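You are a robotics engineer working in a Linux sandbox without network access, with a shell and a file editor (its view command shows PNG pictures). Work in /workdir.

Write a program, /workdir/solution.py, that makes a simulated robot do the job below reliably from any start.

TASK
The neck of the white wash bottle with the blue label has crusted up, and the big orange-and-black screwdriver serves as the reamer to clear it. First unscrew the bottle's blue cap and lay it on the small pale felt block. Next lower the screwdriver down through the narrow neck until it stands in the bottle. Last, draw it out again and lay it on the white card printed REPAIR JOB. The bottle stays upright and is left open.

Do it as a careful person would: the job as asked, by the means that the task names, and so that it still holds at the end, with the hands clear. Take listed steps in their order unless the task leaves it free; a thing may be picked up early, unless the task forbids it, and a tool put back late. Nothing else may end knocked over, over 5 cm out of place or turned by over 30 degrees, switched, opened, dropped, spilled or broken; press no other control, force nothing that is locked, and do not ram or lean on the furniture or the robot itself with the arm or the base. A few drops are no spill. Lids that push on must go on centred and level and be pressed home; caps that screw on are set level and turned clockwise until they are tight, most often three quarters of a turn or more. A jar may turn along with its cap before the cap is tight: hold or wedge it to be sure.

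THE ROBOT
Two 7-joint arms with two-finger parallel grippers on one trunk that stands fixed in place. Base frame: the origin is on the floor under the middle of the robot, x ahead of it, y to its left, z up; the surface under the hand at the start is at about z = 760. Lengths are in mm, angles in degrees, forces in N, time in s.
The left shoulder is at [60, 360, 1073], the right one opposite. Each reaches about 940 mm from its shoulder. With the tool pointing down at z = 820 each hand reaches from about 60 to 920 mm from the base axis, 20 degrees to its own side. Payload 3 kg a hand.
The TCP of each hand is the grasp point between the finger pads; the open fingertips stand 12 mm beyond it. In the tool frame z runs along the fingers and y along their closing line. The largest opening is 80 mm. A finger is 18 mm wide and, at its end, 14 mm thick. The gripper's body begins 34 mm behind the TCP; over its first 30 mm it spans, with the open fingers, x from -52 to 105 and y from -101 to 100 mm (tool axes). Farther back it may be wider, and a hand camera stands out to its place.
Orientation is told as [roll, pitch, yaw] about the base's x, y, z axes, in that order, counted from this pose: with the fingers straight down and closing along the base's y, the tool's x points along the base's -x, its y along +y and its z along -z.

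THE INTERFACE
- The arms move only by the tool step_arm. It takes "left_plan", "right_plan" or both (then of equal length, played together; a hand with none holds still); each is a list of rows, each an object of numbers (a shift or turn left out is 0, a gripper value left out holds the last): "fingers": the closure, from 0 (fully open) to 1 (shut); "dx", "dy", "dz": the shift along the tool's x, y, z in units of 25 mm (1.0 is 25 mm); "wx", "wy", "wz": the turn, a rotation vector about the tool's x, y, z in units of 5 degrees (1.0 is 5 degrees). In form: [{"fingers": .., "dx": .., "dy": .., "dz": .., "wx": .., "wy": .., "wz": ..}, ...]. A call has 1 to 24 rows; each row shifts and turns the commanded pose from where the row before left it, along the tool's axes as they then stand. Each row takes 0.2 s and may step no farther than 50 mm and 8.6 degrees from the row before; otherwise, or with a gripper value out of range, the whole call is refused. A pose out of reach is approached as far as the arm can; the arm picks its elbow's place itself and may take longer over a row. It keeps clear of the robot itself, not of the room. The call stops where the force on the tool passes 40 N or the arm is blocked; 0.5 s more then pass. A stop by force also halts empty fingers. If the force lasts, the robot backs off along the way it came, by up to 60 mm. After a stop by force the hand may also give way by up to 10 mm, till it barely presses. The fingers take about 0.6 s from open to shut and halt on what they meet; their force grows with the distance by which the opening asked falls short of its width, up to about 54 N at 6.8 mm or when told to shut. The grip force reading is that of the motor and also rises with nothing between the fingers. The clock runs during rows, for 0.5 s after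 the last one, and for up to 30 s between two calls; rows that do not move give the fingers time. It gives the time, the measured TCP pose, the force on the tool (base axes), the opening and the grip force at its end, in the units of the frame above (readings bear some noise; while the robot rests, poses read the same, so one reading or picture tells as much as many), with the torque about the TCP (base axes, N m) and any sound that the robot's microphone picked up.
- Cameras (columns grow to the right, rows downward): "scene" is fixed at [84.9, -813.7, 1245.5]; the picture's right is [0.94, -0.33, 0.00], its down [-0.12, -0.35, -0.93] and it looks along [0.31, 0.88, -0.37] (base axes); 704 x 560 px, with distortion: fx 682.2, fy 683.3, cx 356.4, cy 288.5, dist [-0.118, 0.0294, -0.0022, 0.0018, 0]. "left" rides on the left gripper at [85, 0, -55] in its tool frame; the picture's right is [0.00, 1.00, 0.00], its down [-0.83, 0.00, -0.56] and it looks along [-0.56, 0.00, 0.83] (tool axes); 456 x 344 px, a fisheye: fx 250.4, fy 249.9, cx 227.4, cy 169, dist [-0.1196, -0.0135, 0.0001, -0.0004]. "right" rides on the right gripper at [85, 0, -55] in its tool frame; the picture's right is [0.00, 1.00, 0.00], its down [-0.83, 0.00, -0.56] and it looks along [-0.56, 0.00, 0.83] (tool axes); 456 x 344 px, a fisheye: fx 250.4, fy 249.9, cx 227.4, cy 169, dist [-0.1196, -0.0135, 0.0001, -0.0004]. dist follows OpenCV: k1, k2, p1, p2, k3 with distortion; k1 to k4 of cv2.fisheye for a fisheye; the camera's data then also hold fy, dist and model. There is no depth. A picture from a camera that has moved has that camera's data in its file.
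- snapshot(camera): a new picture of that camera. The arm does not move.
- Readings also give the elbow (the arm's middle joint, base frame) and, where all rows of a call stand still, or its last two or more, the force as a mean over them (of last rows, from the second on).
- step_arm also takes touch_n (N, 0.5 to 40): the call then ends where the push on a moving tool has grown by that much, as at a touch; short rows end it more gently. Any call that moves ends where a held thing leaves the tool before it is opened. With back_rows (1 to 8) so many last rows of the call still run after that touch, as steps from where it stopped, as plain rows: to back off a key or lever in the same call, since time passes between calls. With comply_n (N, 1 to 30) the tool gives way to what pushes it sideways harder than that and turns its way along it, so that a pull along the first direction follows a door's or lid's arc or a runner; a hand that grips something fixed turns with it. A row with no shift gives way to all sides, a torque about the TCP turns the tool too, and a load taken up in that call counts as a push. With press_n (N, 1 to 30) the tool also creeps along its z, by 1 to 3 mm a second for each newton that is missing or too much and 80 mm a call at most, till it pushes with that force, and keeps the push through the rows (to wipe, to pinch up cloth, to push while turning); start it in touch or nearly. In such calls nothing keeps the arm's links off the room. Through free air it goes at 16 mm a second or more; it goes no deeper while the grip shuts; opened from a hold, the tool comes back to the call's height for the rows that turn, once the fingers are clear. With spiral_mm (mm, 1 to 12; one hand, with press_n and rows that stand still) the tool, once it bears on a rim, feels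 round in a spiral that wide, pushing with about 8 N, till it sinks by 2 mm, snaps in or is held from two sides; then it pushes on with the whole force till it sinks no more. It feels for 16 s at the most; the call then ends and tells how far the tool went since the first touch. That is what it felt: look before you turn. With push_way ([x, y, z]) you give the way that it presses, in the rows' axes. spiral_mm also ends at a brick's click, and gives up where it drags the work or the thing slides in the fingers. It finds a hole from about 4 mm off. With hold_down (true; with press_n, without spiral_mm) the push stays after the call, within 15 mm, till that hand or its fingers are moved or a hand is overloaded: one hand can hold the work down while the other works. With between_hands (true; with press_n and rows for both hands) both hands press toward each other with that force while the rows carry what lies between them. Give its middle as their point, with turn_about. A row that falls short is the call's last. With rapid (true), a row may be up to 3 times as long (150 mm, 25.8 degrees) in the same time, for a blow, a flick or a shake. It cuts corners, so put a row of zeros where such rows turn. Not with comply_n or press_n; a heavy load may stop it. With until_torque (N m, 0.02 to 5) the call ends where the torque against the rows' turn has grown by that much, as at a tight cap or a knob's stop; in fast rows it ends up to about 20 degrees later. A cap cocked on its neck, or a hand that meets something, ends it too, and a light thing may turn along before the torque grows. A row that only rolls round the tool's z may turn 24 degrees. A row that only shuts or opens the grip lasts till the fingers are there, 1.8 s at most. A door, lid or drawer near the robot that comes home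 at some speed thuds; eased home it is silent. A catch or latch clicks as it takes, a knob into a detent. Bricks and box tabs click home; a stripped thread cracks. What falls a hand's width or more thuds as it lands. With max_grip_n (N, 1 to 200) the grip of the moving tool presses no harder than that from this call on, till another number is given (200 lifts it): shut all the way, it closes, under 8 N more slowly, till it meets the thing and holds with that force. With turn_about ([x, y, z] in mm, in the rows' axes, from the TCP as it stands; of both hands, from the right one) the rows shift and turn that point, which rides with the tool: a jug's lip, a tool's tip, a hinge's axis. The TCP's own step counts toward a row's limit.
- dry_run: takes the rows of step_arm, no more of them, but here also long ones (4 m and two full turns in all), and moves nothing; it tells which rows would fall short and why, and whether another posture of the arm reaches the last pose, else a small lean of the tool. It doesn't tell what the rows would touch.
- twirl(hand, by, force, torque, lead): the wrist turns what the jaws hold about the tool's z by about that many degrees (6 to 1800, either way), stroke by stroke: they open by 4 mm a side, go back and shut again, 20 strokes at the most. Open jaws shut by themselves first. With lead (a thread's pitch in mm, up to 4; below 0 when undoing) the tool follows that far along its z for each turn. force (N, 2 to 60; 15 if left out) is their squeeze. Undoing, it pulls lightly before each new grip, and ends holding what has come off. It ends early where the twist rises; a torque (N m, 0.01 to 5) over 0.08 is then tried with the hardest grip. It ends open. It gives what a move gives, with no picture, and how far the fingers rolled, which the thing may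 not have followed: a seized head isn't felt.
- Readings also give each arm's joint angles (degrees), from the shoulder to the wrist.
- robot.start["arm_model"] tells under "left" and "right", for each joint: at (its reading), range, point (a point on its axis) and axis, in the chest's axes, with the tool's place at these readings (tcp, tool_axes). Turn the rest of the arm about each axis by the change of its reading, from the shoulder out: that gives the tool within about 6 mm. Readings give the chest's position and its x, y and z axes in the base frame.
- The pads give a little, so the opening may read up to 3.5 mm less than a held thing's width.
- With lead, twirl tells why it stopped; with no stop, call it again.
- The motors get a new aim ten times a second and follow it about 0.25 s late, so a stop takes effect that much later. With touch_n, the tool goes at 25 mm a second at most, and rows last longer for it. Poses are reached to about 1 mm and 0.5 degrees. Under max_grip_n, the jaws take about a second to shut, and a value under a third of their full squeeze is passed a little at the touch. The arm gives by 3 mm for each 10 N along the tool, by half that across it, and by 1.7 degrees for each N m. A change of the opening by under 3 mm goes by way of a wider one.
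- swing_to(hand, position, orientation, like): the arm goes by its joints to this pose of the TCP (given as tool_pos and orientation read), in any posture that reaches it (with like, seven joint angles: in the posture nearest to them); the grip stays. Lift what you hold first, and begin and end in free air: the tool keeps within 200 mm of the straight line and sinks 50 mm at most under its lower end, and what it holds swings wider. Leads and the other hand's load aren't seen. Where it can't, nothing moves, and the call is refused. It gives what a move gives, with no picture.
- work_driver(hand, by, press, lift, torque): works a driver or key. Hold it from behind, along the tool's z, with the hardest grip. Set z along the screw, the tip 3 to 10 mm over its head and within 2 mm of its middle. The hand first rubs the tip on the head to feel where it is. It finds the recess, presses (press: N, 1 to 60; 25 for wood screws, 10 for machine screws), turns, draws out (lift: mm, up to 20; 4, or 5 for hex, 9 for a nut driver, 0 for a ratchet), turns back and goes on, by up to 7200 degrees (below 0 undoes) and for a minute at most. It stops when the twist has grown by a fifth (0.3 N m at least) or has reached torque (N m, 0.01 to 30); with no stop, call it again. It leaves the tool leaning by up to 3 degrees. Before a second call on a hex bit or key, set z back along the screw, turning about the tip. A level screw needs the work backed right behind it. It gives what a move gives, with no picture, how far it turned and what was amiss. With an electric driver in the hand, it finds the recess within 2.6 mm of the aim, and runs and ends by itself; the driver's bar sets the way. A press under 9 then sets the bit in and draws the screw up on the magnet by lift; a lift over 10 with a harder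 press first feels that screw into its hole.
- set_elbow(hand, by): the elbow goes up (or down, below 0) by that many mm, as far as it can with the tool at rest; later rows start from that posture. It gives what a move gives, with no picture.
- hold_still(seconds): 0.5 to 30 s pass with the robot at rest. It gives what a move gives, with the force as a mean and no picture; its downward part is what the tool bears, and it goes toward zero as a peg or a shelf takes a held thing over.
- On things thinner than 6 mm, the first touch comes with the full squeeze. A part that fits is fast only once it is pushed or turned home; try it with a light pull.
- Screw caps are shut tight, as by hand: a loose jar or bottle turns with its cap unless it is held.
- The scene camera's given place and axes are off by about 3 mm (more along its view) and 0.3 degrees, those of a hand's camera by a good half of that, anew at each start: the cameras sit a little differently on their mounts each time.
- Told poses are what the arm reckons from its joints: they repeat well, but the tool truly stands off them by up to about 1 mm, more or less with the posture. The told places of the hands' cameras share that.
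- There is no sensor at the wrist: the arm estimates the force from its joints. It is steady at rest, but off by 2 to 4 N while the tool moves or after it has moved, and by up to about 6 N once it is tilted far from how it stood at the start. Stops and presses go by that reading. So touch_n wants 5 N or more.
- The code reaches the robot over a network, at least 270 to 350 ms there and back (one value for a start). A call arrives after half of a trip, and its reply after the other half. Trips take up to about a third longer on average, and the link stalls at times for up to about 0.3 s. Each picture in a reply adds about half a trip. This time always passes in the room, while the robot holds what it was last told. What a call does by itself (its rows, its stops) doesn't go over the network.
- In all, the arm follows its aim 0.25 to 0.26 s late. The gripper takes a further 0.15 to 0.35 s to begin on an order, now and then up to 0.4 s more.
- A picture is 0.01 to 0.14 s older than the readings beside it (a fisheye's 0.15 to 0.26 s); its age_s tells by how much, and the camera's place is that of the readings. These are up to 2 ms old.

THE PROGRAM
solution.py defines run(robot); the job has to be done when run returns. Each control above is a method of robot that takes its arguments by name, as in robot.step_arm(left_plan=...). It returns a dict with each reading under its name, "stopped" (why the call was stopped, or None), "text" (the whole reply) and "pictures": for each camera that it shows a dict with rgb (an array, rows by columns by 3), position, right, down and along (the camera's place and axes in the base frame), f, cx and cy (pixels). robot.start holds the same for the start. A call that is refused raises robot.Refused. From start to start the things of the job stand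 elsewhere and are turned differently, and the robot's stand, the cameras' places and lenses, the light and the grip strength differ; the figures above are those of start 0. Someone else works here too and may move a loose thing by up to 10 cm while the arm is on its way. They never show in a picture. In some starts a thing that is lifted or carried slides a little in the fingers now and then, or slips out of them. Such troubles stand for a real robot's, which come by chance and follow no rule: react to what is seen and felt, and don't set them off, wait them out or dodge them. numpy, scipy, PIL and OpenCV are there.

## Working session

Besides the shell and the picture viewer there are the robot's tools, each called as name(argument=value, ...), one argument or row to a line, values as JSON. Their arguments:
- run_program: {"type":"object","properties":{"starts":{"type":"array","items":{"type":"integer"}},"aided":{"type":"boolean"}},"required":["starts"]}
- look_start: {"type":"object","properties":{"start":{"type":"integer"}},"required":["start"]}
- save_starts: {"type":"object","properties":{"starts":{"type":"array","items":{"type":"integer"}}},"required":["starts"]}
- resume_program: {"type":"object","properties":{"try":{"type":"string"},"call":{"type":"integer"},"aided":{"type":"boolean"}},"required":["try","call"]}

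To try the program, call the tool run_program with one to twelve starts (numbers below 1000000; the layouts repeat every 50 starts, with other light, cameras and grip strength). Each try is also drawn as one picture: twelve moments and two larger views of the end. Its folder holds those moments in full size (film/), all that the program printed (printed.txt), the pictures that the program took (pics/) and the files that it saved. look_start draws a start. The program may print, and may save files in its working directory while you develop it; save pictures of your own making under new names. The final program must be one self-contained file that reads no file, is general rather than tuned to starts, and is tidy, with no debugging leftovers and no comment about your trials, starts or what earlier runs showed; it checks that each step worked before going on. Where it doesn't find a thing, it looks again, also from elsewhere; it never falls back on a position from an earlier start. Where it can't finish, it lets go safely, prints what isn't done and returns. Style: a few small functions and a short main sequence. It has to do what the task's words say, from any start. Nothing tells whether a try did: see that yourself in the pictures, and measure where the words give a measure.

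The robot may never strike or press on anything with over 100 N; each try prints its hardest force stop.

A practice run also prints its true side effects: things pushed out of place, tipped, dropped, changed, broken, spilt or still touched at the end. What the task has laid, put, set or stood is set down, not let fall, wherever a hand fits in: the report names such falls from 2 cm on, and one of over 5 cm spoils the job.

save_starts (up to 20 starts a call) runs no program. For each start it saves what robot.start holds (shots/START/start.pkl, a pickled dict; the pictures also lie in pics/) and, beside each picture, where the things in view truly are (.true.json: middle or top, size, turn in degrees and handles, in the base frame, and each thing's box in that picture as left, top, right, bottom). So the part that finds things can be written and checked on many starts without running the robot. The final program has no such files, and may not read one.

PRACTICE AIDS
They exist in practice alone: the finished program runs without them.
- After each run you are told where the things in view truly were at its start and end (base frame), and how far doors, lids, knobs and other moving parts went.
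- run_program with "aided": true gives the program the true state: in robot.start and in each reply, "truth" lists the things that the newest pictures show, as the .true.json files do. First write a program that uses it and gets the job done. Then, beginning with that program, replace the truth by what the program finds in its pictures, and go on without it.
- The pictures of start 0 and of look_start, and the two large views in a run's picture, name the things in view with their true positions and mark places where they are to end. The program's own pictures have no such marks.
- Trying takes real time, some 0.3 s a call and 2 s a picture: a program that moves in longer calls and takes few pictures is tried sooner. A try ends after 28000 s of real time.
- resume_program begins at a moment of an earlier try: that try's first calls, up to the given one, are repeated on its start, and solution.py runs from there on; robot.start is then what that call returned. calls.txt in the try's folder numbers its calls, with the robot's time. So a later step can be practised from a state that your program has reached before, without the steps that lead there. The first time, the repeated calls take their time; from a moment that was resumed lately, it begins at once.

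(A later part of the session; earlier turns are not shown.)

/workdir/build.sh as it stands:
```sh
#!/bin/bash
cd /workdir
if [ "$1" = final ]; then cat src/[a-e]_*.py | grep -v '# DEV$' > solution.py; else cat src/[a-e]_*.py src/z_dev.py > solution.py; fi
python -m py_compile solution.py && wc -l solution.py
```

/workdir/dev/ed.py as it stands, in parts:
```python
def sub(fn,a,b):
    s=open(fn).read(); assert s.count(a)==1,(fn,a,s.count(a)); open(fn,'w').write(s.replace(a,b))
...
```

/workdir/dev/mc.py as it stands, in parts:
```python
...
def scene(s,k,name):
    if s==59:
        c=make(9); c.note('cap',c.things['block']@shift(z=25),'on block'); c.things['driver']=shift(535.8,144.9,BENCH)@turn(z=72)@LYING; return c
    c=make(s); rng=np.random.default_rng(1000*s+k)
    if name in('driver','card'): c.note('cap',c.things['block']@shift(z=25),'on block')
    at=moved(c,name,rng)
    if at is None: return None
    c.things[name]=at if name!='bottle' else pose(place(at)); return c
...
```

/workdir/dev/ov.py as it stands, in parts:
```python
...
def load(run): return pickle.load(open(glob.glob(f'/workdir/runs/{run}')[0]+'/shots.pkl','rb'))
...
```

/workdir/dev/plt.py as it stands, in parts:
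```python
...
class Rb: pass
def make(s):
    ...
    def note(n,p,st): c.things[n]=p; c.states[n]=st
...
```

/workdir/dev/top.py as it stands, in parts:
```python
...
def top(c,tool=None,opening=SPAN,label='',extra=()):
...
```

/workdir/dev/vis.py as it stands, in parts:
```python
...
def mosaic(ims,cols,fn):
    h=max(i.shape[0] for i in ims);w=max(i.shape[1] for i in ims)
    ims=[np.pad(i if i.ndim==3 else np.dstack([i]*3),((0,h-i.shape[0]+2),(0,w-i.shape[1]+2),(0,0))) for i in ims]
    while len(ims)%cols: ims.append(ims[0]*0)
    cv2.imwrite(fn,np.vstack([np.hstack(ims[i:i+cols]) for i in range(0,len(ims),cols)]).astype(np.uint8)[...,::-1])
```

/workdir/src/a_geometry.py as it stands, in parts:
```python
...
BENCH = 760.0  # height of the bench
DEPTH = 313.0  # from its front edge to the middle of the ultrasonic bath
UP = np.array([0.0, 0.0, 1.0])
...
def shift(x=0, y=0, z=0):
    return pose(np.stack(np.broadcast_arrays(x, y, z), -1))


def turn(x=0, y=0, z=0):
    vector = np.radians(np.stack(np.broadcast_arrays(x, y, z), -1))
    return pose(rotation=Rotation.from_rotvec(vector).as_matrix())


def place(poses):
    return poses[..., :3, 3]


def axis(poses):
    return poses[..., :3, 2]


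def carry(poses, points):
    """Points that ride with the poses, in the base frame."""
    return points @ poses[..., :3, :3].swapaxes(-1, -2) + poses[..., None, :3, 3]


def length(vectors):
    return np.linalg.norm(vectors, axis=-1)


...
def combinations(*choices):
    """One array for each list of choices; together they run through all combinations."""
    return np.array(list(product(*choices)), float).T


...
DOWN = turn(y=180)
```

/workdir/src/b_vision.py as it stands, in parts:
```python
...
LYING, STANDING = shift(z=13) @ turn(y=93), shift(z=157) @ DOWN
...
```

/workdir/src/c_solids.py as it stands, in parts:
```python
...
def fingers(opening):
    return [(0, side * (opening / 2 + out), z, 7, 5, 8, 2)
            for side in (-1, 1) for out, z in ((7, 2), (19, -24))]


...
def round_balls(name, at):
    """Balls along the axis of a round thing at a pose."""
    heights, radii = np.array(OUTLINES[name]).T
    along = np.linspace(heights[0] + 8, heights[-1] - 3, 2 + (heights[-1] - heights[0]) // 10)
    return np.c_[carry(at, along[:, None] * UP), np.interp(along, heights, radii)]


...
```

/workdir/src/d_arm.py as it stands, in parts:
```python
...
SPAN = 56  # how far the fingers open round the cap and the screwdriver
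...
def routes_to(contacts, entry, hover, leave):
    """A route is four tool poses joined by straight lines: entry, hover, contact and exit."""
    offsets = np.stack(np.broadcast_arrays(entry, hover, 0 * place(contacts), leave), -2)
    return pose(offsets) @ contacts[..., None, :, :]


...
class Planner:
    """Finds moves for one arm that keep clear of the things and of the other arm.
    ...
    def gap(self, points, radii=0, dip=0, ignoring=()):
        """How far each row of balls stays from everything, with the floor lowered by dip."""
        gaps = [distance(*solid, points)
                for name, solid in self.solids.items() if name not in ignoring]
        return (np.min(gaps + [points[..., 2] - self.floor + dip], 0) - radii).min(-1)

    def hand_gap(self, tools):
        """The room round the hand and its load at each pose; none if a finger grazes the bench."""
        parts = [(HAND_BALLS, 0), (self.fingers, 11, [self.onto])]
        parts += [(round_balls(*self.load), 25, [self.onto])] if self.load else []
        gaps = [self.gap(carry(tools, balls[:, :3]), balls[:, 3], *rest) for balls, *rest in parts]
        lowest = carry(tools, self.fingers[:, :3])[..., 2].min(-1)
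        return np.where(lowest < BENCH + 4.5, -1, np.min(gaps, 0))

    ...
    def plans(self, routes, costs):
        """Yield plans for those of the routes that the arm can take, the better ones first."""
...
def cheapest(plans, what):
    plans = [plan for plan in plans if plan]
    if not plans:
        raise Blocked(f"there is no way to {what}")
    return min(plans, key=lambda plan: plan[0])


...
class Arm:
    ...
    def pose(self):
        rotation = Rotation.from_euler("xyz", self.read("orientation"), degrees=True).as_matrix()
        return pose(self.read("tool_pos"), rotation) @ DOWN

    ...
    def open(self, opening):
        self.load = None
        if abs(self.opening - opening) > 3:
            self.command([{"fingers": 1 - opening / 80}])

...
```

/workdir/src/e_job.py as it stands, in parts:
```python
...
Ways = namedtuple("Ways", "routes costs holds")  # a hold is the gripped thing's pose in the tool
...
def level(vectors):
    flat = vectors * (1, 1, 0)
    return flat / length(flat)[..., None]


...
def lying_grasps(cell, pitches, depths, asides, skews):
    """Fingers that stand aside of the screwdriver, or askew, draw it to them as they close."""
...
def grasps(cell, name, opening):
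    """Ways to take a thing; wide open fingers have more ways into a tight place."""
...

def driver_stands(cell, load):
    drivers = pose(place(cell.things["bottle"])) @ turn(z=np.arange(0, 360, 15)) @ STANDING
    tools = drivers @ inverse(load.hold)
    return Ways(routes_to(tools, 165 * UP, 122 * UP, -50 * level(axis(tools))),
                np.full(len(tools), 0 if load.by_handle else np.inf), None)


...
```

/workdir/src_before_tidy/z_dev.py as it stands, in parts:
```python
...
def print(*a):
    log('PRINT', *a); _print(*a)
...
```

```bash
cd /workdir; cat dev/top.py dev/mc4.py dev/mc5.py dev/study.py dev/ed.py dev/lg.sh; cat src/b_vision.py | sed -n 1,240p
```

```text
from mc import *
def top(c,tool=None,opening=SPAN,label='',extra=()):
    cx,cy=place(c.things['driver'])[:2]; k=0.6; im=np.full((260,260,3),235,np.uint8)
    px=lambda p:(int(130-(p[1]-cy)*k),int(130-(p[0]-cx)*k))
    e=c.things['bath'][0,3]-DEPTH; cv2.line(im,px((e,-2000)),px((e,2000)),(0,0,0),1)
    for n,at in c.things.items():
        if n in BOXES:
            for b in BOXES[n]:
                h=np.array(b[3:5])+b[6]; q=carry(at,np.array([(b[0]+sx*h[0],b[1]+sy*h[1],0) for sx,sy in((1,1),(1,-1),(-1,-1),(-1,1))]))
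                g=int(max(0,220-1.3*(b[2]+b[5]+b[6]))) ; cv2.fillPoly(im,[np.array([px(p) for p in q])],(255,255,255) if n=='card' else (g,g,g))
        else:
            for b in round_balls(n,at): cv2.circle(im,px(b),int(b[3]*k+.5),dict(driver=(230,110,0),bottle=(0,120,255),cap=(0,0,200))[n],-1)
    for at in extra:
        for b in round_balls('driver',at): cv2.circle(im,px(b),int(b[3]*k+.5),(0,160,0),1)
    if tool is not None:
        for b in np.vstack([box_balls(HAND[:3]),box_balls(fingers(opening))]): cv2.circle(im,px(carry(tool,b[None,:3])[0]),1,(200,0,200),-1)
    cv2.putText(im,label,(3,15),0,.5,(255,0,0)); return im
if __name__=='__main__':
    import vis
    L=[(1,5),(3,4),(4,2),(4,4),(7,3),(12,4),(14,1),(16,3),(17,1),(18,0),(21,3),(22,2),(22,5),(26,2),(30,1),(30,3),(31,1),(1,2),(9,3),(25,0)]
    vis.mosaic([top(scene(*a,'driver'),label=str(a)) for a in L],5,'/workdir/dev/o.png')
from top import *
import vis
def loose(cell,opening,alongs,pitches,rolls,asides,skews,depths=(1,)):
    along,pitch,roll,aside,skew,depth=combinations(alongs,pitches,rolls,asides,skews,depths)
    holds,costs=driver_holds(along,pitch,depth); d=facing(cell.things['driver'],1e6*UP)
    p=pose(place(d)+along[:,None]*axis(d)); ac=np.cross(UP,axis(d))
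    ds=[pose(f*aside[:,None]*ac)@p@turn(z=skew*f)@inverse(p)@d for f in (1/2,1)]
    tools=ds[-1]@turn(z=roll+180*(pitch<0))@inverse(holds)
    pl=Planner(cell.arms[0],opening)
    low=carry(tools,pl.fingers[:,:3])[...,2].min(-1); lift=np.maximum(BENCH+3.2-low,0)
    tools=shift(z=lift)@tools; ok=lift<np.where(along<0,9,4)+depth
    g=np.full(len(tools),-99.); i=np.where(ok)[0]
    for k in range(0,len(i),3000): g[i[k:k+3000]]=pl.hand_gap(tools[i[k:k+3000]])
    i=np.where(g>=3)[0]
    if len(i):
        b=round_balls('driver',pose()); pts=np.concatenate([carry(x[i],b[:,:3]) for x in ds],1)
        ok=(pl.gap(pts,np.tile(b[:,3],2),100,('driver',))>2)&cell.over_bench(pts); g[i[~ok]]=-50
    return g.max()
AL=(-80,-65,-50,-35,-20,15,35,55,75,88); P2=[s*p for s in (1,-1) for p in (51,71,91,111)]
def one(a):
    c=scene(*a,'driver')
    return [loose(c,56,AL,P2,(0,7,-7,14,-14),(0,8,-8,20,-20),(0,)),
            loose(c,80,AL,P2,(0,7,-7),(0,10,-10,19,-19,32,-32),(0,)),
            loose(c,80,AL,P2,(0,7,-7),(0,15,-15,26,-26),(15,-15,30,-30)),
            loose(c,80,AL,(71,91,-71,-91),(0,7,-7),(0,8,-8,15,-15),(45,-45,60,-60))]
L=[(59,0),(1,0),(1,5),(2,2),(2,6),(3,4),(3,7),(4,2),(4,4),(4,7),(5,1),(6,1),(7,1),(7,3),(9,1),(9,2),(9,3),(9,5),(9,6),(9,7),(12,4),(14,1),(16,3),(16,5),(17,0),(17,1),(17,5),(18,4),(21,3),(21,5),(22,5),(22,6),(22,7),(25,0),(26,4),(30,2),(30,3),(30,4),(31,1),(31,6),(33,5)]
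if __name__=='__main__':
    with Pool(2) as p: R=np.array(p.map(one,L))
    for a,r in zip(L,R): print(a,r.round())
    print([(R[:,:k]>=3).any(1).sum() for k in (1,2,3,4)],len(L))
from top import *
import rep
from mc4 import L
def lg(cell, pitches, asides, skews, depths, alongs=(*range(-80, -19, 10), 15, 35, 55, 70, 82), rolls=(0,7,-7)):
    along, pitch, side, roll, aside, skew, depth = combinations(alongs, pitches, (1, -1), rolls, asides, skews, depths)
    holds, costs = driver_holds(along, side * pitch, depth)
    driver, balls = facing(cell.things["driver"], 1e6 * UP), round_balls("driver", pose())
    grip = driver @ shift(y=aside, z=along)
    drawn = pose(place(grip)) @ turn(z=skew) @ pose(-place(grip)) @ grip @ shift(z=-along)
    tools = drawn @ turn(z=roll + 180 * (side < 0)) @ inverse(holds)
    pl=Planner(cell.arms[0],80)
    low=carry(tools,pl.fingers[:,:3])[...,2].min(-1)>=BENCH+4.5
    i=np.flatnonzero(low)
    path = np.hstack([carry(share * drawn[i] + (1 - share) * driver, balls[:, :3]) for share in (0.5, 1)])
    gaps = Planner(cell.arms[0], SPAN).gap(path, np.tile(balls[:, 3], 2), 100, ["driver"])
    i=i[(gaps > 2) | (abs(aside[i]) + abs(skew[i]) <= 5)]
    g=np.concatenate([pl.hand_gap(tools[j]) for j in np.array_split(i,len(i)//500+1)]) if len(i) else np.array([-9])
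    return (g>=3).sum()
def one(a):
    c=rep.cell_at('023_start126',-1) if a==126 else scene(*a,'driver')
    P=range(51,112,20); A=range(-27,28,9); K=range(-30,31,15)
    return [lg(c,P,A,K,(2,6)), lg(c,P,A,K,(8,)), lg(c,P,A,(45,-45),(2,6)), lg(c,P,A,(45,-45),(8,)), lg(c,(61,81,101),A,K,(2,6)),lg(c,P,A,(60,-60),(2,6,8))]
if __name__=='__main__':
    LL=[126]+L
    with Pool(2) as p: R=np.array(p.map(one,LL))
    for a,r in zip(LL,R):
        if r[0]<30: print(a,r)
    print([((R[:,0]+R[:,k])>0).sum() for k in range(R.shape[1])],(R.sum(1)>0).sum(),len(LL))
import sys; sys.path.insert(0,'/workdir/dev')
from kin import *; from summ import truth
import pickle
def sd_box(P,c,half,yaw=0):
    d=P-c;a=np.radians(yaw);d=np.stack([d[...,0]*np.cos(a)+d[...,1]*np.sin(a),d[...,1]*np.cos(a)-d[...,0]*np.sin(a),d[...,2]],-1)
    q=np.abs(d)-half;return np.linalg.norm(np.maximum(q,0),axis=-1)+np.minimum(q.max(-1),0)
def sd_bottle(P,c):
    r=np.hypot(P[...,0]-c[0],P[...,1]-c[1]);z=P[...,2]-760
    prof=np.interp(z,[112,140],[30,16]);return np.hypot(np.maximum(r-prof,0)*np.where((z>112)&(z<145),.9,1),np.maximum(z-161,0))+np.minimum(r-prof,0)*(z<161)
def sd_driver(P,c,u):
    d=P-c;t=np.clip(d@u,-88,100);return np.linalg.norm(d-t[...,None]*u,axis=-1)-np.interp(t,[-45,-22,0,5],[17,13,13,3])
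def layout(s):
    T=truth(s)
    for n,dy in (('steel ultrasonic bath',0),('blue screen heater',270),('white UV curing box',-270)):
        if n in T: X0,Y0=T[n]['centre'][0],T[n]['centre'][1]+dy
    return T,X0,Y0
def fixed(P,X0,Y0):
    return np.min([P[...,2]-760,sd_box(P,[X0,Y0,823],[56,90,63]),sd_box(P,[X0-35,Y0,880],[10,10,22]),sd_box(P,[X0,Y0-270,800],[78,116,42]),sd_box(P,[X0,Y0+270,800],[66,107,43]),sd_box(P,[X0-45,Y0+270,840],[10,10,20])],0)
def frame(z,x):
    z=np.array(z,float);z/=np.linalg.norm(z);x=np.array(x,float);x-=z*(z@x);x/=np.linalg.norm(x);return np.c_[x,np.cross(z,x),z]
def put(H,p,R): return np.einsum('nij,kj->nki',R,H[:,:3])+p[:,None]
if __name__=='__main__':
  H=hand_balls(80);F=finger_balls(46)
  for s in range(35):
    T,X0,Y0=layout(s)
    b=np.array(T['board wash bottle']['centre']);sd=T['cross screwdriver'];c=np.array(sd['centre']);a=np.radians(sd['yaw']);u=np.array([np.cos(a),np.sin(a),0])
    k=T['felt polishing block']
    C=[(t,p,side) for t in range(-85,-5,5) for p in range(-20,55,5) for side in (1,-1)]
    P=np.array([c+u*t+UP*4 for t,p,_ in C]);R=np.array([frame(-UP*np.cos(np.radians(p))+u*np.sin(np.radians(p)),u*side) for t,p,side in C])
    def clear(Hh,own):
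        W=put(Hh,P,R);d=np.minimum(np.minimum(fixed(W,X0,Y0)+(0 if own else 100*(W[...,2]<800)),sd_bottle(W,b)),sd_box(W,k['centre'],[30,20,28],k['yaw']))
        if own:d=np.minimum(d,sd_driver(W,c,u)+4)
        return (d-Hh[:,3]).min(1)
    d=np.minimum(clear(H,1),clear(F,0))
    o=np.argsort(-np.minimum(d,10)+np.array([abs(t+48)*.03+abs(p-20)*.02 for t,p,_ in C]))
    rel=b-c
    print(s,'bottle along/across',round(rel@u),round(np.cross(u,rel)[2]),'best',[(C[i],round(d[i],1)) for i in o[:1]],'max',round(d.max(),1),C[d.argmax()],'n>6',(d>6).sum())
def sub(fn,a,b):
    s=open(fn).read(); assert s.count(a)==1,(fn,a,s.count(a)); open(fn,'w').write(s.replace(a,b))
def cut(fn,a,b,new):
    s=open(fn).read(); i=s.index(a); j=s.index(b,i); open(fn,'w').write(s[:i]+new+s[j:])
A,B,C,D,E,Z=['/workdir/src/'+n+'.py' for n in 'a_geometry b_vision c_solids d_arm e_job z_dev'.split()]
#!/bin/bash
# summary of runs
for d in /workdir/runs/$1*; do echo "== ${d##*/} $(grep -c ' look ' $d/log.txt) looks, $(grep ' done ' $d/log.txt | awk '{printf "%s ", $4}')"; grep -h -E "PRINT|WRONG|refused|blocked" $d/log.txt | grep -v "PRINT Done" | cut -c1-${2:-200}; grep -h -A12 Traceback $d/printed.txt; done


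# ---------------------------------------------------------------- what things look like

BLUE, BLUISH, ORANGE, DARK, EDGE, PURPLE, FELT, WARM, PAPER, PRINT = range(10)

# A mark is a pair of points, with a feature that drops from the first to the second. A look holds
# a thing's marks, its pose at rest, the yaws to try, the spread of its fit and the least score.
Look = namedtuple("Look", "marks rest yaws spread least")


def marks(feature, inner, outer):
    inner, outer = np.broadcast_arrays(np.array(inner, float), np.array(outer, float))
    return np.c_[inner, outer, np.full(len(inner), feature)]


def edge(feature, points, outward, gaps=(1.5, 4)):
    """Marks that straddle an outline."""
    steps = [gap * np.array(outward) for gap in gaps]
    return np.vstack([marks(feature, points - step, points + step) for step in steps])


def rectangle(x, y, z):
    """Points along a level rectangle, and the outward direction at each."""
    sides = [((s * x, t * y, z), (s, 0, 0)) for s in (-1, 1) for t in np.arange(-5, 6, 2) / 7]
    sides += [((t * x, s * y, z), (0, s, 0)) for s in (-1, 1) for t in np.arange(-5, 6, 2) / 7]
    return np.array(sides).swapaxes(0, 1)


def arc(start, end, count):
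    angles = np.radians(np.linspace(start, end, count))
    return np.c_[np.cos(angles), np.sin(angles), 0 * angles]


def cap_marks(top, foot):
    far, near = arc(90, 270, 11), arc(-80, 80, 9)
    return np.vstack([edge(BLUE, 16 * far + top * UP, far),
                      edge(BLUE, 16 * near + foot * UP, near)])


def neck_marks():
    near, rim = arc(-90, 90, 11), arc(-100, 100, 7)
    collar = 15 * near + 141.5 * UP
    return np.vstack([marks(BLUISH, collar, collar + 3 * near - 5 * UP),
                      marks(BLUISH, collar, collar - 4 * near + 5 * UP),
                      marks(DARK, 8 * rim + 158 * UP, 12.5 * rim + 157 * UP)])


def lid_marks():
    rim, outward = rectangle(62, 103, 81)
    return np.vstack([edge(BLUE, *rectangle(52, 88, 126), (3, 8)),
                      edge(PURPLE, rim + (-3, 270, 0), outward, (3, 8))])


def block_marks():
    rim, outward = rectangle(30, 20, 25)
    return np.vstack([edge(FELT, rim, outward, (2, 4)), marks(EDGE, rim, rim - 5 * outward),
                      marks(WARM, rim - 8 * outward, rim + 22 * outward - 25 * UP)])


def card_marks():
    title = np.array([(x, 24, 2) for x in range(-45, 46, 6)])
    return np.vstack([edge(PAPER, *rectangle(63.5, 38, 2), (2, 5)),
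                      marks(PRINT, title, title + (0, 10, 0)),
                      marks(PRINT, title, title - (0, 10, 0))])


def flanks(*stations):
    """Marks on both sides of the screwdriver, at each station of: feature, z, radius."""
    return np.vstack([edge(feature, np.array([(0, s * radius, z)]), (0, s, 0))
                      for feature, z, radius in stations for s in (-1, 1)])


ENDS = np.vstack([flanks((ORANGE, -94, 14.5), (ORANGE, -89, 15.5), (ORANGE, -20, 12.7),
                         (ORANGE, -13, 12.7), (ORANGE, -6, 12.3)),
                  edge(ORANGE, 12.7 * arc(-45, 45, 4) - 25 * UP, -UP),
                  edge(ORANGE, 16 * arc(-50, 50, 4) - 85 * UP, UP)])
GRIP = flanks((DARK, -75, 16), (DARK, -55, 16), (DARK, -35, 14.5))
SHAFT = np.vstack([marks(EDGE, [(0, 2.5 * s, z)], [(0, 7 * s, z)])
                   for z in range(10, 100, 8) for s in (-1, 1)])
LYING, STANDING = shift(z=13) @ turn(y=93), shift(z=157) @ DOWN
SLIDES, TURNS, LEANS = (4, 4, 0, 0, 0, 0), (4, 4, 0, 0, 0, 4), (4, 4, 0, 7, 7, 0)
LOOKS = {
    "bath": {"shut": Look(lid_marks(), pose(), [0], SLIDES, 0.62)},
    "bottle": {"shut": Look(cap_marks(161, 140), pose(), [0], SLIDES, 0.68),
               "open": Look(neck_marks(), pose(), range(0, 360, 45), SLIDES, 0.68)},
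    "cap": {"on bench": Look(cap_marks(16, 0), pose(), [0], SLIDES, 0.65),
            "on block": Look(cap_marks(16, 0), shift(z=25), [0], SLIDES, 0.65)},
    "block": {"lying": Look(block_marks(), pose(), range(0, 180, 10), TURNS, 0.55)},
    "card": {"lying": Look(card_marks(), pose(), range(0, 360, 5), TURNS, 0.7)},
    "driver": {"lying": Look(np.vstack([ENDS, GRIP, SHAFT]), LYING, range(0, 360, 6), TURNS, 0.66),
               "standing": Look(ENDS, STANDING, range(0, 360, 45), LEANS, 0.66)},
}


# ---------------------------------------------------------------- finding things in pictures

class View:
    """A hand camera's picture as colour features, each measured against the bench's colour."""

    def __init__(self, picture, bath):
        self.picture, self.bath, self.eye = picture, bath, np.array(picture["position"], float)
        self.axes = np.array([picture[name] for name in ("right", "down", "along")]).T
        logs = np.log(cv2.GaussianBlur(picture["rgb"].astype(np.float32), (0, 0), 0.8) + 6)
        middle = logs[60:230, 90:370].reshape(-1, 3)
        palest = np.argsort(np.ptp(middle, axis=1) - 0.3 * middle[:, 1])[:len(middle) // 2]
        logs -= np.median(middle[palest], 0)
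        red, green, blue = cv2.split(logs)
        warm, pink = red - blue, (red + blue) / 2 - green
        pale = (abs(warm) < 0.25) & (abs(pink) < 0.08) & (green > -0.9)
        beige = pale & (pink - 0.3 * warm < 0.035)
        self.features = np.vstack([
            np.clip(np.minimum(-warm / 0.6, (blue - green) / 0.35), 0, 1),
            np.clip(-warm / 0.3, -0.3, 3),
            np.clip((warm - 0.15) / 0.55, 0, 1) * np.clip((red + 1.3) / 0.7, 0, 1),
            -logs.max(2) / 0.4,
            np.minimum(np.hypot(*np.gradient(green)) / 0.08, 1.5),
            np.clip((pink - 0.05) / 0.2, 0, 1),
            np.where(beige, (warm + 0.22 * green) / 0.045, np.nan),
            np.where(beige & (green > -0.45), warm / 0.045, np.nan),
            np.where(pale & (pink < 0.04), (pink - 0.5 * warm + 0.1 * green) / 0.04, np.nan),
            np.where(pale, -green / 0.25, np.nan)]).astype(np.float32)

    def pixels(self, points):
        """Columns and rows of points through the fisheye; off the picture if out of clear view."""
        picture = self.picture
        local = ((points - self.eye) @ self.axes).astype(np.float32)
        off_axis = np.hypot(local[..., 0], local[..., 1]) + 1e-6
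        angle = np.arctan2(off_axis, local[..., 2])
        scale = angle * np.polyval([*picture["dist"][::-1], 1], angle ** 2) / off_axis
        u = local[..., 0] * scale * picture["f"] + picture["cx"] - 0.5
        v = local[..., 1] * scale * picture["fy"] + picture["cy"] - 0.5
        inside = (angle < 1.0) & (v > 0) & (v < 0.88 * len(picture["rgb"]))
        return np.where(inside, u, -9), v

    def reaches(self, points):
        """Which points are over the bench, and neither in nor behind the things fixed on it."""
        if self.bath is None:
            return np.ones(len(points), bool)
        rays = points + np.linspace(0, 0.7, 15)[:, None, None] * (self.eye - points)
        on_bench = points[:, 0] > self.bath[0, 3] - DEPTH
        return on_bench & (distance(BOXES["bath"], self.bath, rays).min(0) > -5)

    def read(self, points, feature):
        """The features at a 2-D array of points; NaN where the picture has nothing to tell."""
        u, v = self.pixels(points)
        v = v + feature * len(self.picture["rgb"])
        return cv2.remap(self.features, np.float32(u), np.float32(v), cv2.INTER_LINEAR,
                         borderValue=np.nan)


def facing(poses, eye):
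    """Round things' poses, spun about their axes till their x points toward the eye."""
    local = np.einsum("...ij,...i->...j", poses[..., :3, :3], eye - place(poses))
    return poses @ turn(z=np.degrees(np.arctan2(local[..., 1], local[..., 0])))


def contrast(inner, outer):
    return np.nan_to_num(np.clip(inner - outer, -0.5, 1))


def agreement(name, look, poses, views):
    """How well each pose explains the two views that show the thing best, from 0 to 1."""
    scores = []
    for view in views:
        seen = facing(poses, view.eye) if name in OUTLINES else poses
        inner, outer = carry(seen, look.marks[:, :3]), carry(seen, look.marks[:, 3:6])
        drops = contrast(view.read(inner, look.marks[:, 6]), view.read(outer, look.marks[:, 6]))
        scores.append(drops.mean(1))
    return np.sort(scores, 0)[-2:].mean(0)


def refine(name, look, guess, views, frame=None):
    """Best pose near the guess and its score; the look's shifts and turns are those of frame."""
    frame = pose(place(guess)) if frame is None else frame

    def moved(steps):
        return frame @ pose(steps[:, :3]) @ turn(*steps[:, 3:].T) @ inverse(frame) @ guess

    mean, spread = np.zeros(6), np.diag(np.square(look.spread))
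    for count in (1000, 400) + (200,) * 5:
        steps = RNG.multivariate_normal(mean, spread, count)
        best = steps[np.argsort(-agreement(name, look, moved(steps), views))[:25]]
        mean, spread = best.mean(0), 2 * np.cov(best.T)
    found = moved(mean[None])
    return found[0], agreement(name, look, found, views)[0]


def sweep(name, look, view, low, high, cell=3):
    """Likely poses of a thing at rest, from sliding its marks over top views of a region."""
    rest = shift(z=BENCH) @ look.rest
    rest = facing(rest, 1e6 * UP) if name in OUTLINES else rest
    ends = carry(rest, look.marks[:, :6].reshape(-1, 3))
    pad = int(length(ends[:, :2]).max() / cell) + 2
    xs, ys = (np.arange(low[k] - pad * cell, high[k] + pad * cell, cell) for k in (0, 1))
    layers = list(zip(4 * np.rint(ends[:, 2] / 4), np.repeat(look.marks[:, 6], 2)))
    maps = {(z, feature): view.read(np.stack(np.broadcast_arrays(xs[:, None], ys, z), -1), feature)
            for z, feature in set(layers)}
    rows, columns = len(xs) - 2 * pad, len(ys) - 2 * pad
    scores = np.zeros((len(look.yaws), rows, columns), np.float32)
    for score, yaw in zip(scores, look.yaws):
        cells = np.rint(carry(turn(z=yaw), ends)[:, :2] / cell).astype(int) + pad
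        windows = [maps[layer][i:i + rows, j:j + columns] for layer, (i, j) in zip(layers, cells)]
        score += sum(map(contrast, windows[::2], windows[1::2]))
    best = scores.max(0)
    peaks = np.argwhere(best == cv2.dilate(best, np.ones((9, 9))))
    i, j = peaks[np.argsort(-best[tuple(peaks.T)])[:30]].T
    yaws = np.array(look.yaws)[scores[:, i, j].argmax(0)]
    guesses = shift(xs[i + pad], ys[j + pad]) @ turn(z=yaws) @ rest
    return guesses[view.reaches(place(guesses) + 8 * UP)][:3]


def recognise(name, views, low, high, last):
    """The pose and state in which the views show a thing at rest in a region, or None.

    A thing is more readily believed if two views agree on it, or if it is at its last place.
    """
    fits = [(0, None, None)]
    for state, look in LOOKS[name].items():
        for guess in [g for view in views[-2:] for g in sweep(name, look, view, low, high)]:
            found, score = refine(name, look, guess, views)
            alone = max(agreement(name, look, found[None], [view])[0] for view in views)
            belief = max(alone, 1.2 * score * (len(views) > 1)) / look.least
            stayed = (last is not None and length(place(found - last)) < 10
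                      and length(axis(found - last)) < 0.4)
            fits.append((belief * (1.8 if stayed else 1), found, state))
    belief, found, state = max(fits, key=lambda fit: fit[0])
    log('recognise', name, belief, state, found, len(views))  # DEV
    if belief < 1:
        return None
    if name == "block" and last is not None and found[0, :2] @ last[0, :2] < 0:
        found = found @ turn(z=180)
    return found, state
```

View /workdir/runs/030_start42/pics/072_left.png

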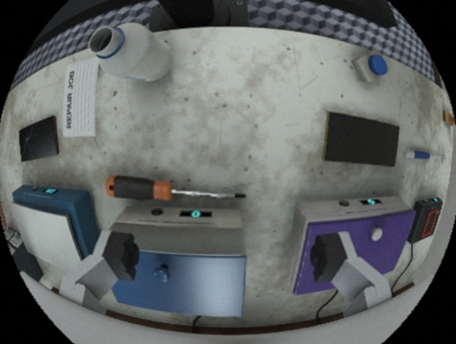

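View /workdir/runs/030_start42/film/11_197s.png

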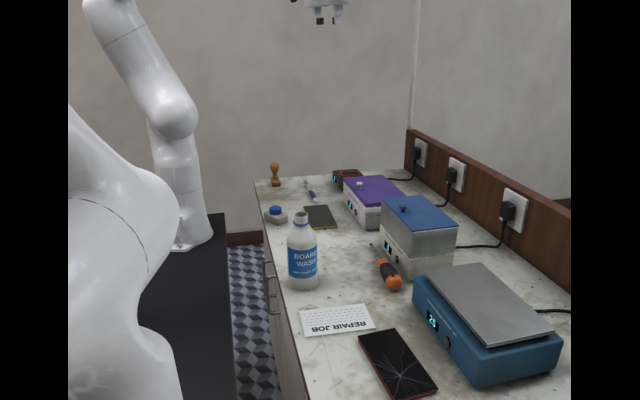

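```bash
cd /workdir; ./build.sh; nproc; cat > dev/mc6.py <<'EOF'
from top import *
import vis
def s42():
    c=make(0)
    c.note('bath',shift(580,70,BENCH),'shut'); c.note('bottle',shift(317,35,BENCH),'open'); c.note('block',shift(303,355,BENCH)@turn(z=-58),'lying')
    c.note('cap',c.things['block']@shift(z=25),'on block'); c.note('card',shift(354,-98,BENCH)@turn(z=178),'lying'); c.note('driver',shift(500,62,BENCH)@turn(z=86)@LYING,'lying')
    return c
def sc(s,k): return s42() if s==42 else scene(s,k,'driver')
def can(c):
    for op in (SPAN,80):
        w=grasps(c,'driver',op); i=np.flatnonzero(np.isfinite(w.costs)); pl=Planner(c.arms[0],op)
        i=i[carry(w.routes[i,2],pl.fingers[:,:3])[...,2].min(-1)>=BENCH+4.5]
        i=np.random.default_rng(0).permutation(i); n=0
        for j in np.array_split(i,len(i)//300+1):
            if len(j): n+=(pl.hand_gap(w.routes[j,2])>=3).sum()
            if n>=8: return op,n
    return 0,n
def one(a):
    c=sc(*a)
    return c and can(c)
if __name__=='__main__':
    A=[(42,0)]+[(s,k) for s in range(35) for k in range(24)]
    with Pool(2) as p: R=p.map(one,A,4)
    R=[(a,r) for a,r in zip(A,R) if r]
    print(len(R),{op:sum(r[0]==op for a,r in R) for op in (56,80,0)})
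    bad=[(a,r) for a,r in R if r[0]==0]; print(bad); pickle.dump(bad,open('/workdir/dev/bad.pkl','wb'))
    vis.mosaic([top(sc(*a),label=f'{a} {r[1]}') for a,r in bad][:25],5,'/workdir/dev/o.png')
EOF
cd dev; time python mc6.py
```

```text
1352 solution.py
2
841 {56: 648, 80: 158, 0: 35}
[((42, 0), (0, np.int64(0))), ((1, 0), (0, np.int64(2))), ((1, 10), (0, np.int64(5))), ((1, 22), (0, np.int64(6))), ((2, 2), (0, np.int64(0))), ((3, 1), (0, np.int64(4))), ((3, 4), (0, np.int64(4))), ((3, 11), (0, np.int64(2))), ((4, 8), (0, np.int64(2))), ((4, 19), (0, np.int64(6))), ((5, 22), (0, np.int64(0))), ((7, 3), (0, np.int64(4))), ((7, 8), (0, np.int64(4))), ((9, 13), (0, np.int64(4))), ((9, 17), (0, np.int64(1))), ((12, 12), (0, np.int64(6))), ((12, 14), (0, np.int64(2))), ((12, 18), (0, np.int64(4))), ((16, 3), (0, np.int64(7))), ((16, 22), (0, np.int64(4))), ((17, 1), (0, np.int64(3))), ((17, 23), (0, np.int64(0))), ((18, 11), (0, np.int64(2))), ((18, 21), (0, np.int64(0))), ((21, 12), (0, np.int64(6))), ((22, 6), (0, np.int64(4))), ((22, 10), (0, np.int64(4))), ((26, 8), (0, np.int64(6))), ((26, 11), (0, np.int64(0))), ((26, 13), (0, np.int64(4))), ((26, 14), (0, np.int64(6))), ((26, 17), (0, np.int64(4))), ((31, 6), (0, np.int64(0))), ((31, 8), (0, np.int64(0))), ((33, 5), (0, np.int64(2)))]
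real	3m32.628s
user	6m23.448s
sys	0m30.540s
```

View /workdir/dev/o.png

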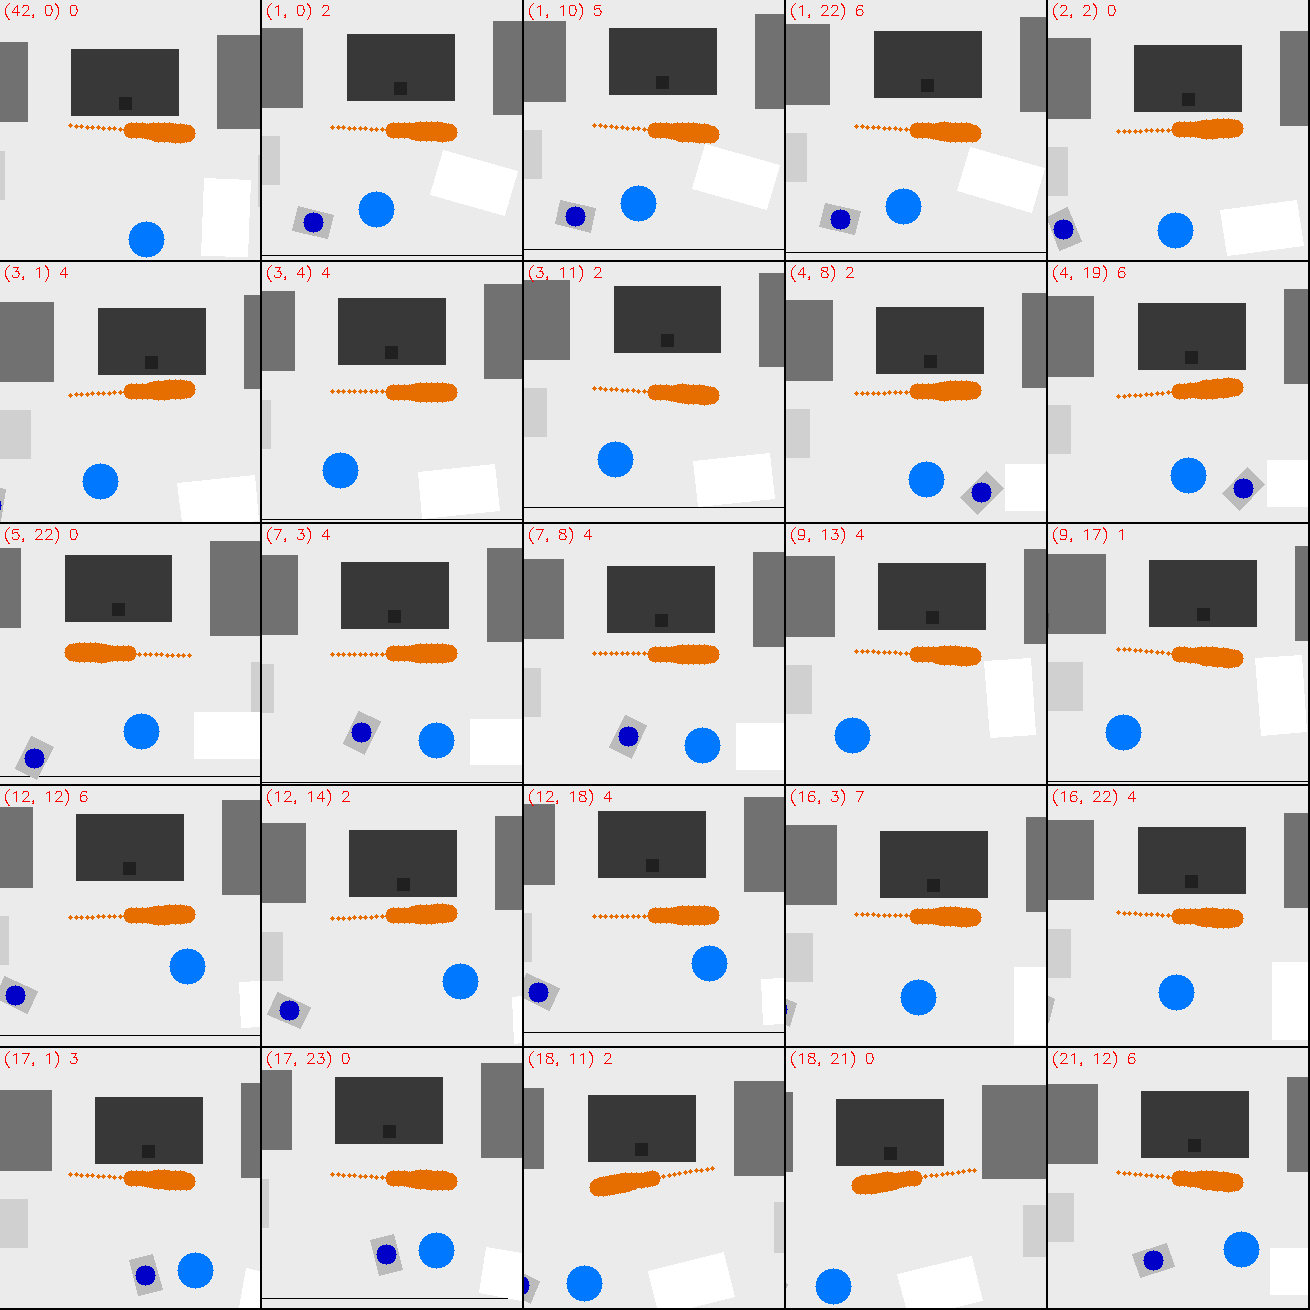

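```bash
cd /workdir; cp -r src src_v1; cat > /tmp/e1.py <<'EOF'
import sys; sys.path.insert(0,'/workdir/dev')
from ed import *
sub(E,'''def driver_stands(cell, load):''','''def driver_pushes(cell):
    """Ways for shut fingers to push the screwdriver lengthwise, to where a hand has more room."""
    driver, planner = cell.things["driver"], Planner(cell.arms[0], SPAN, onto="driver")
    ahead, balls = level(axis(driver)), round_balls("driver", driver)
    grips = lying_grasps(cell, (71, 81, 91, 101), [2], [0], [0]).routes[:, 2]

    def room(far):
        path = np.vstack([balls[:, :3] + share * far * ahead for share in (0.5, 1)])
        free = (planner.gap(path, np.tile(balls[:, 3], 2), 100, ["driver"]) > 2
                and path[:, 0].min() > cell.things["bath"][0, 3] - DEPTH + 25)
        return min(planner.hand_gap(pose(far * ahead) @ grips).max(), 14) if free else -np.inf

    now = room(0)
    gains = {far: room(far) - now for far in range(-120, 121, 20) if far}
    far, yaw, tilt, aside = combinations(gains, (0, 180), range(-24, 25, 8), (0, 4, -4))
    yaw += np.degrees(np.arctan2(ahead[0], -ahead[1]))
    tips = pose(place(driver) - np.outer(124 * np.sign(far), ahead) - 6 * UP) @ turn(z=yaw)
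    tools = tips @ shift(x=aside) @ turn(y=tilt) @ DOWN @ shift(z=-12)
    costs = np.array([-gains[step] if gains[step] > 2 else np.inf for step in far])
    routes = routes_to(tools, 190 * UP, 80 * UP, np.outer(far + 8 * np.sign(far), ahead))
    return Ways(routes, costs + abs(far) / 60 + abs(aside) / 4, None)


def driver_stands(cell, load):''')
EOF
python /tmp/e1.py; ./build.sh; cat > dev/mc7.py <<'EOF'
from mc6 import *
def one(a):
    c=sc(*a); o=str(a); t0=time.time(); w=driver_pushes(c); o+=f' t{time.time()-t0:.1f} n{np.isfinite(w.costs).sum()}'
    ps=[next(Planner(arm,0,onto='driver').plans(w.routes,w.costs),None) for arm in c.arms]
    if not any(ps): return o+' !!nopush',top(c,label=o)
    p=cheapest(ps,''); mv=place(p.route[3]-p.route[2]); mv=mv*(1-8/length(mv)); new=pose(mv)@c.things['driver']
    im=top(c,p.route[2],0,str(a),[new]); c.things['driver']=new
    return o+f' {d(p)} far{length(mv):.0f} tilt{np.degrees(np.arccos(-p.route[2,2,2])):.0f} -> {can(c)}',im
if __name__=='__main__':
    A=[a for a,r in pickle.load(open('bad.pkl','rb'))]
    with Pool(2) as p: R=p.map(one,A,1)
    for o,_ in R: print(o)
    vis.mosaic([im for o,im in sorted(R,key=lambda r:'!!' not in r[0])][:20],5,'/workdir/dev/o.png')
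EOF
cd dev; time python mc7.py
```

```text
1375 solution.py
(42, 0) t0.3 n0 !!nopush
(1, 0) t0.6 n252 L c-3.6 g9 far40 tilt16 -> (56, np.int64(13))
(1, 10) t0.7 n252 L c-3.3 g10 far40 tilt8 -> (56, np.int64(21))
(1, 22) t0.6 n252 L c-3.1 g9 far40 tilt16 -> (56, np.int64(9))
(2, 2) t0.4 n42 !!nopush
(3, 1) t0.4 n84 !!nopush
(3, 4) t0.5 n294 R c2.6 g14 far120 tilt24 -> (56, np.int64(11))
(3, 11) t0.5 n252 R c-0.9 g7 far120 tiltnan -> (56, np.int64(13))
(4, 8) t0.4 n84 !!nopush
(4, 19) t0.3 n42 !!nopush
(5, 22) t0.5 n210 !!nopush
(7, 3) t0.5 n252 L c3.3 g4 far40 tilt8 -> (56, np.int64(10))
(7, 8) t0.4 n42 !!nopush
(9, 13) t0.5 n252 R c-3.4 g15 far120 tilt24 -> (56, np.int64(10))
(9, 17) t0.6 n252 R c-4.8 g12 far100 tilt16 -> (80, np.int64(8))
(12, 12) t0.5 n0 !!nopush
(12, 14) t0.4 n42 !!nopush
(12, 18) t0.5 n0 !!nopush
(16, 3) t0.4 n0 !!nopush
(16, 22) t0.6 n252 !!nopush
(17, 1) t0.3 n0 !!nopush
(17, 23) t0.5 n0 !!nopush
(18, 11) t0.3 n168 !!nopush
(18, 21) t0.3 n126 !!nopush
(21, 12) t0.5 n0 !!nopush
(22, 6) t0.6 n0 !!nopush
(22, 10) t0.4 n84 !!nopush
(26, 8) t0.4 n42 !!nopush
(26, 11) t0.3 n0 !!nopush
(26, 13) t0.3 n0 !!nopush
(26, 14) t0.4 n42 !!nopush
(26, 17) t0.2 n0 !!nopush
(31, 6) t0.3 n0 !!nopush
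(31, 8) t0.4 n42 !!nopush
(33, 5) t0.3 n0 !!nopush/workdir/dev/mc7.py:8: RuntimeWarning: invalid value encountered in arccos
  return o+f' {d(p)} far{length(mv):.0f} tilt{np.degrees(np.arccos(-p.route[2,2,2])):.0f} -> {can(c)}',im

real	0m15.705s
user	0m28.976s
sys	0m0.781s
```

```bash
cd /workdir/dev; cat > t1.py <<'EOF'
from mc6 import *
def one(a):
    cell=sc(*a)
    driver, planner = cell.things["driver"], Planner(cell.arms[0], SPAN, onto="driver")
    ahead, balls = level(axis(driver)), round_balls("driver", driver)
    grips = lying_grasps(cell, range(61,112,10), [2,6], [0], [0]).routes[:, 2]
    grips=grips[carry(grips,planner.fingers[:,:3])[...,2].min(-1)>=BENCH+4.5]
    o=f'{str(a):9}'
    for far in range(-120,121,20):
        path = np.vstack([balls[:, :3] + share * far * ahead for share in (0.5, 1)])
        free = planner.gap(path, np.tile(balls[:, 3], 2), 100, ["driver"]) > 2
        o+=f'{planner.hand_gap(pose(far * ahead) @ grips).max():4.0f}'+(' ' if free else '*')
    p0=Planner(cell.arms[0],0,onto='driver')
    for end in (-1,1):
        yaw,tilt,aside,h=combinations((0,180,8,-8,172,188,90,-90),range(-24,25,8),(0,4,-4),(0,8) if end>0 else (0,))
        yaw += np.degrees(np.arctan2(ahead[0], -ahead[1]))
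        tips = pose(place(driver) - 124*end*ahead - 6 * UP) @ turn(z=yaw)
        tools = tips @ shift(x=aside,z=h) @ turn(y=tilt) @ DOWN @ shift(z=-12)
        o+=' |'+' '.join(f'{np.min([p0.hand_gap(pose(s*far*end*ahead)@tools) for s in (0,.5,1)],0).max():.0f}' for far in (0,40,80,120))
    return o
if __name__=='__main__':
    A=[a for a,r in pickle.load(open('bad.pkl','rb'))]
    with Pool(2) as p: print('\n'.join(p.map(one,A,1)))
EOF
python t1.py
```

```text
(42, 0)    -4*   4*   4*   4*   4*   2   -8  -17  -13  -10   -9*  -8* -10* |12 -1 -1 -0 |13 8 7 5
(1, 0)      9    9   10   10    9    0  -19   -6   14   10   10   10   13  |15 13 -1 -4 |24 23 23 0
(1, 10)     6    7    7    8    8    3  -16   -8   12   12   12   12   10  |16 12 -1 -6 |25 25 24 -1
(1, 22)     8   10   10   10    8   -3  -21   -2   11   11   11    8    9  |16 11 1 -6 |24 24 22 -2
(2, 2)      3*   3*   3*  -6   -6  -13  -17   -0    8    8    8    3   13  |15 9 9 4 |8 8 8 1
(3, 1)      1*   1*  -7*  -7  -14  -17   -1    7    7    7    2    6    9  |12 11 -9 -9 |1 1 1 1
(3, 4)      8    7    8    8    8    4   -7  -16    3    9    9   10    9  |16 -7 -9 -7 |21 17 17 17
(3, 11)     6    8    8    8    6   -5  -19   -5    9    5    5    4    7  |16 1 -9 -8 |26 25 25 24
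(4, 8)     -1*  -1*  -1*  -7   -9  -15  -11    4    8    8    8    6   12  |15 7 5 -3 |7 7 -5 -7
(4, 19)    -0*  -0*  -3*  -9  -10  -18   -9   10   13   13   13    8   11* |15 15 15 -6 |7 7 -5 -12
(5, 22)    14*  14   14   14   10   -9  -15    5   10   10   10    4    8  |15 13 -1 -7 |23 23 22 -0
(7, 3)      3    9   10   10   10    1  -12  -11    9   14   14   14    8  |17 14 4 4 |18 -4 -4 -2
(7, 8)      4*   4*   4*   4    3   -6  -19   -4    9    9    9    9    9  |15 15 1 2 |10 -4 -3 -1
(9, 13)    10   10   10   10    4  -12  -13    7    7    7    7    6    7  |10 5 -9 -5 |23 23 22 21
(9, 17)     9    8    8    6   -5  -22   -2    7    7    7    7    8    8  |11 4 -10 -8 |24 23 23 23
(12, 12)   -9   -8   -8   -8   -9  -21  -29  -14    6   11   11   11*  10* |18 17 17 17 |8 -15 -22 -14
(12, 14)   -5*  -5*  -8*  -9   -9  -14  -14    4    7    8    8    5   14  |15 12 12 12 |1 -22 -25 -20
(12, 18)   -8*  -6   -6   -6   -7  -19  -29  -18    2   11   13   13   13* |18 17 17 17 |7 -11 -22 -14
(16, 3)     3*   3*   3*   2   -8  -16   -8    0    0    0    0    3    7  |12 9 -3 -12 |13 13 4 -14
(16, 22)    6    7    7    8    2   -8  -18    2    3    3    3    3    9  |15 4 4 -14 |23 22 7 -15
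(17, 1)     4*   4*   4*   2   -8  -16  -12   -9   -8   -7* -10*  -3*  -3* |3 3 -4 -4 |-3 -9 -8 -8
(17, 23)   -4*  -1   -1   -1   -1   -2   -7  -18   -6   14   10   10   10  |18 16 16 10 |17 -6 -9 -7
(18, 11)   10*  12   12   12    8   -1  -18  -12  -14* -14* -13* -12* -11* |-8 -12 -12 -12 |12 5 4 1
(18, 21)   11   11   11    2   -6  -23  -12  -12* -12* -13* -12* -11*  -9* |-14 -18 -18 -18 |15 10 5 1
(21, 12)   -3   -3   -3   -6  -12  -15  -16   -5   -5   -4   -5   -5    2* |10 4 -2 -3 |4 -21 -22 -22
(22, 6)   -19  -18  -18  -23  -23  -23  -20   -2   -3   -3   -3   -2    3  |13 2 2 1 |-8 -15 -15 -16
(22, 10)  -16* -16* -16* -19  -26  -26  -14    1    4    4    4    3   11  |15 4 4 3 |-7 -20 -20 -20
(26, 8)   -13* -14* -14* -14* -14  -17  -25   -5    3    3    3    3    6  |15 5 5 5 |-13 -17 -19 -21
(26, 11)  -17* -11*  -9*  -9*  -9* -12* -14  -23   -9    4    4    4    3  |17 15 15 15 |-9 -17 -17 -19
(26, 13)  -15* -16* -11* -11* -11* -11  -20  -14   -6   -6   -6   -6*  -3* |15 7 7 7 |-13 -19 -21 -22
(26, 14)   -9*  -8*  -8*  -8*  -9  -14  -20   -4   13    9    9    8   11  |15 14 14 14 |-11 -13 -14 -14
(26, 17)  -10* -10* -10* -11* -12  -14  -24   -7  -11* -11* -12*  -6*  -5* |2 -1 -3 -3 |-11 -16 -19 -20
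(31, 6)    -7*  -7*  -7* -10* -15  -16  -15    2    8   11   11   11   13* |18 15 7 2 |-10 -10 -10 -10
(31, 8)   -11*  -8*  -8*  -8* -11* -17  -24   -9   10   15   15   15    9  |18 11 4 -0 |-11 -14 -14 -14
(33, 5)     5*   5*   5    4  -10  -18  -13   -9   -8*  -7* -11*  -6*  -6* |-3 -3 -9 -9 |12 9 5 2
```

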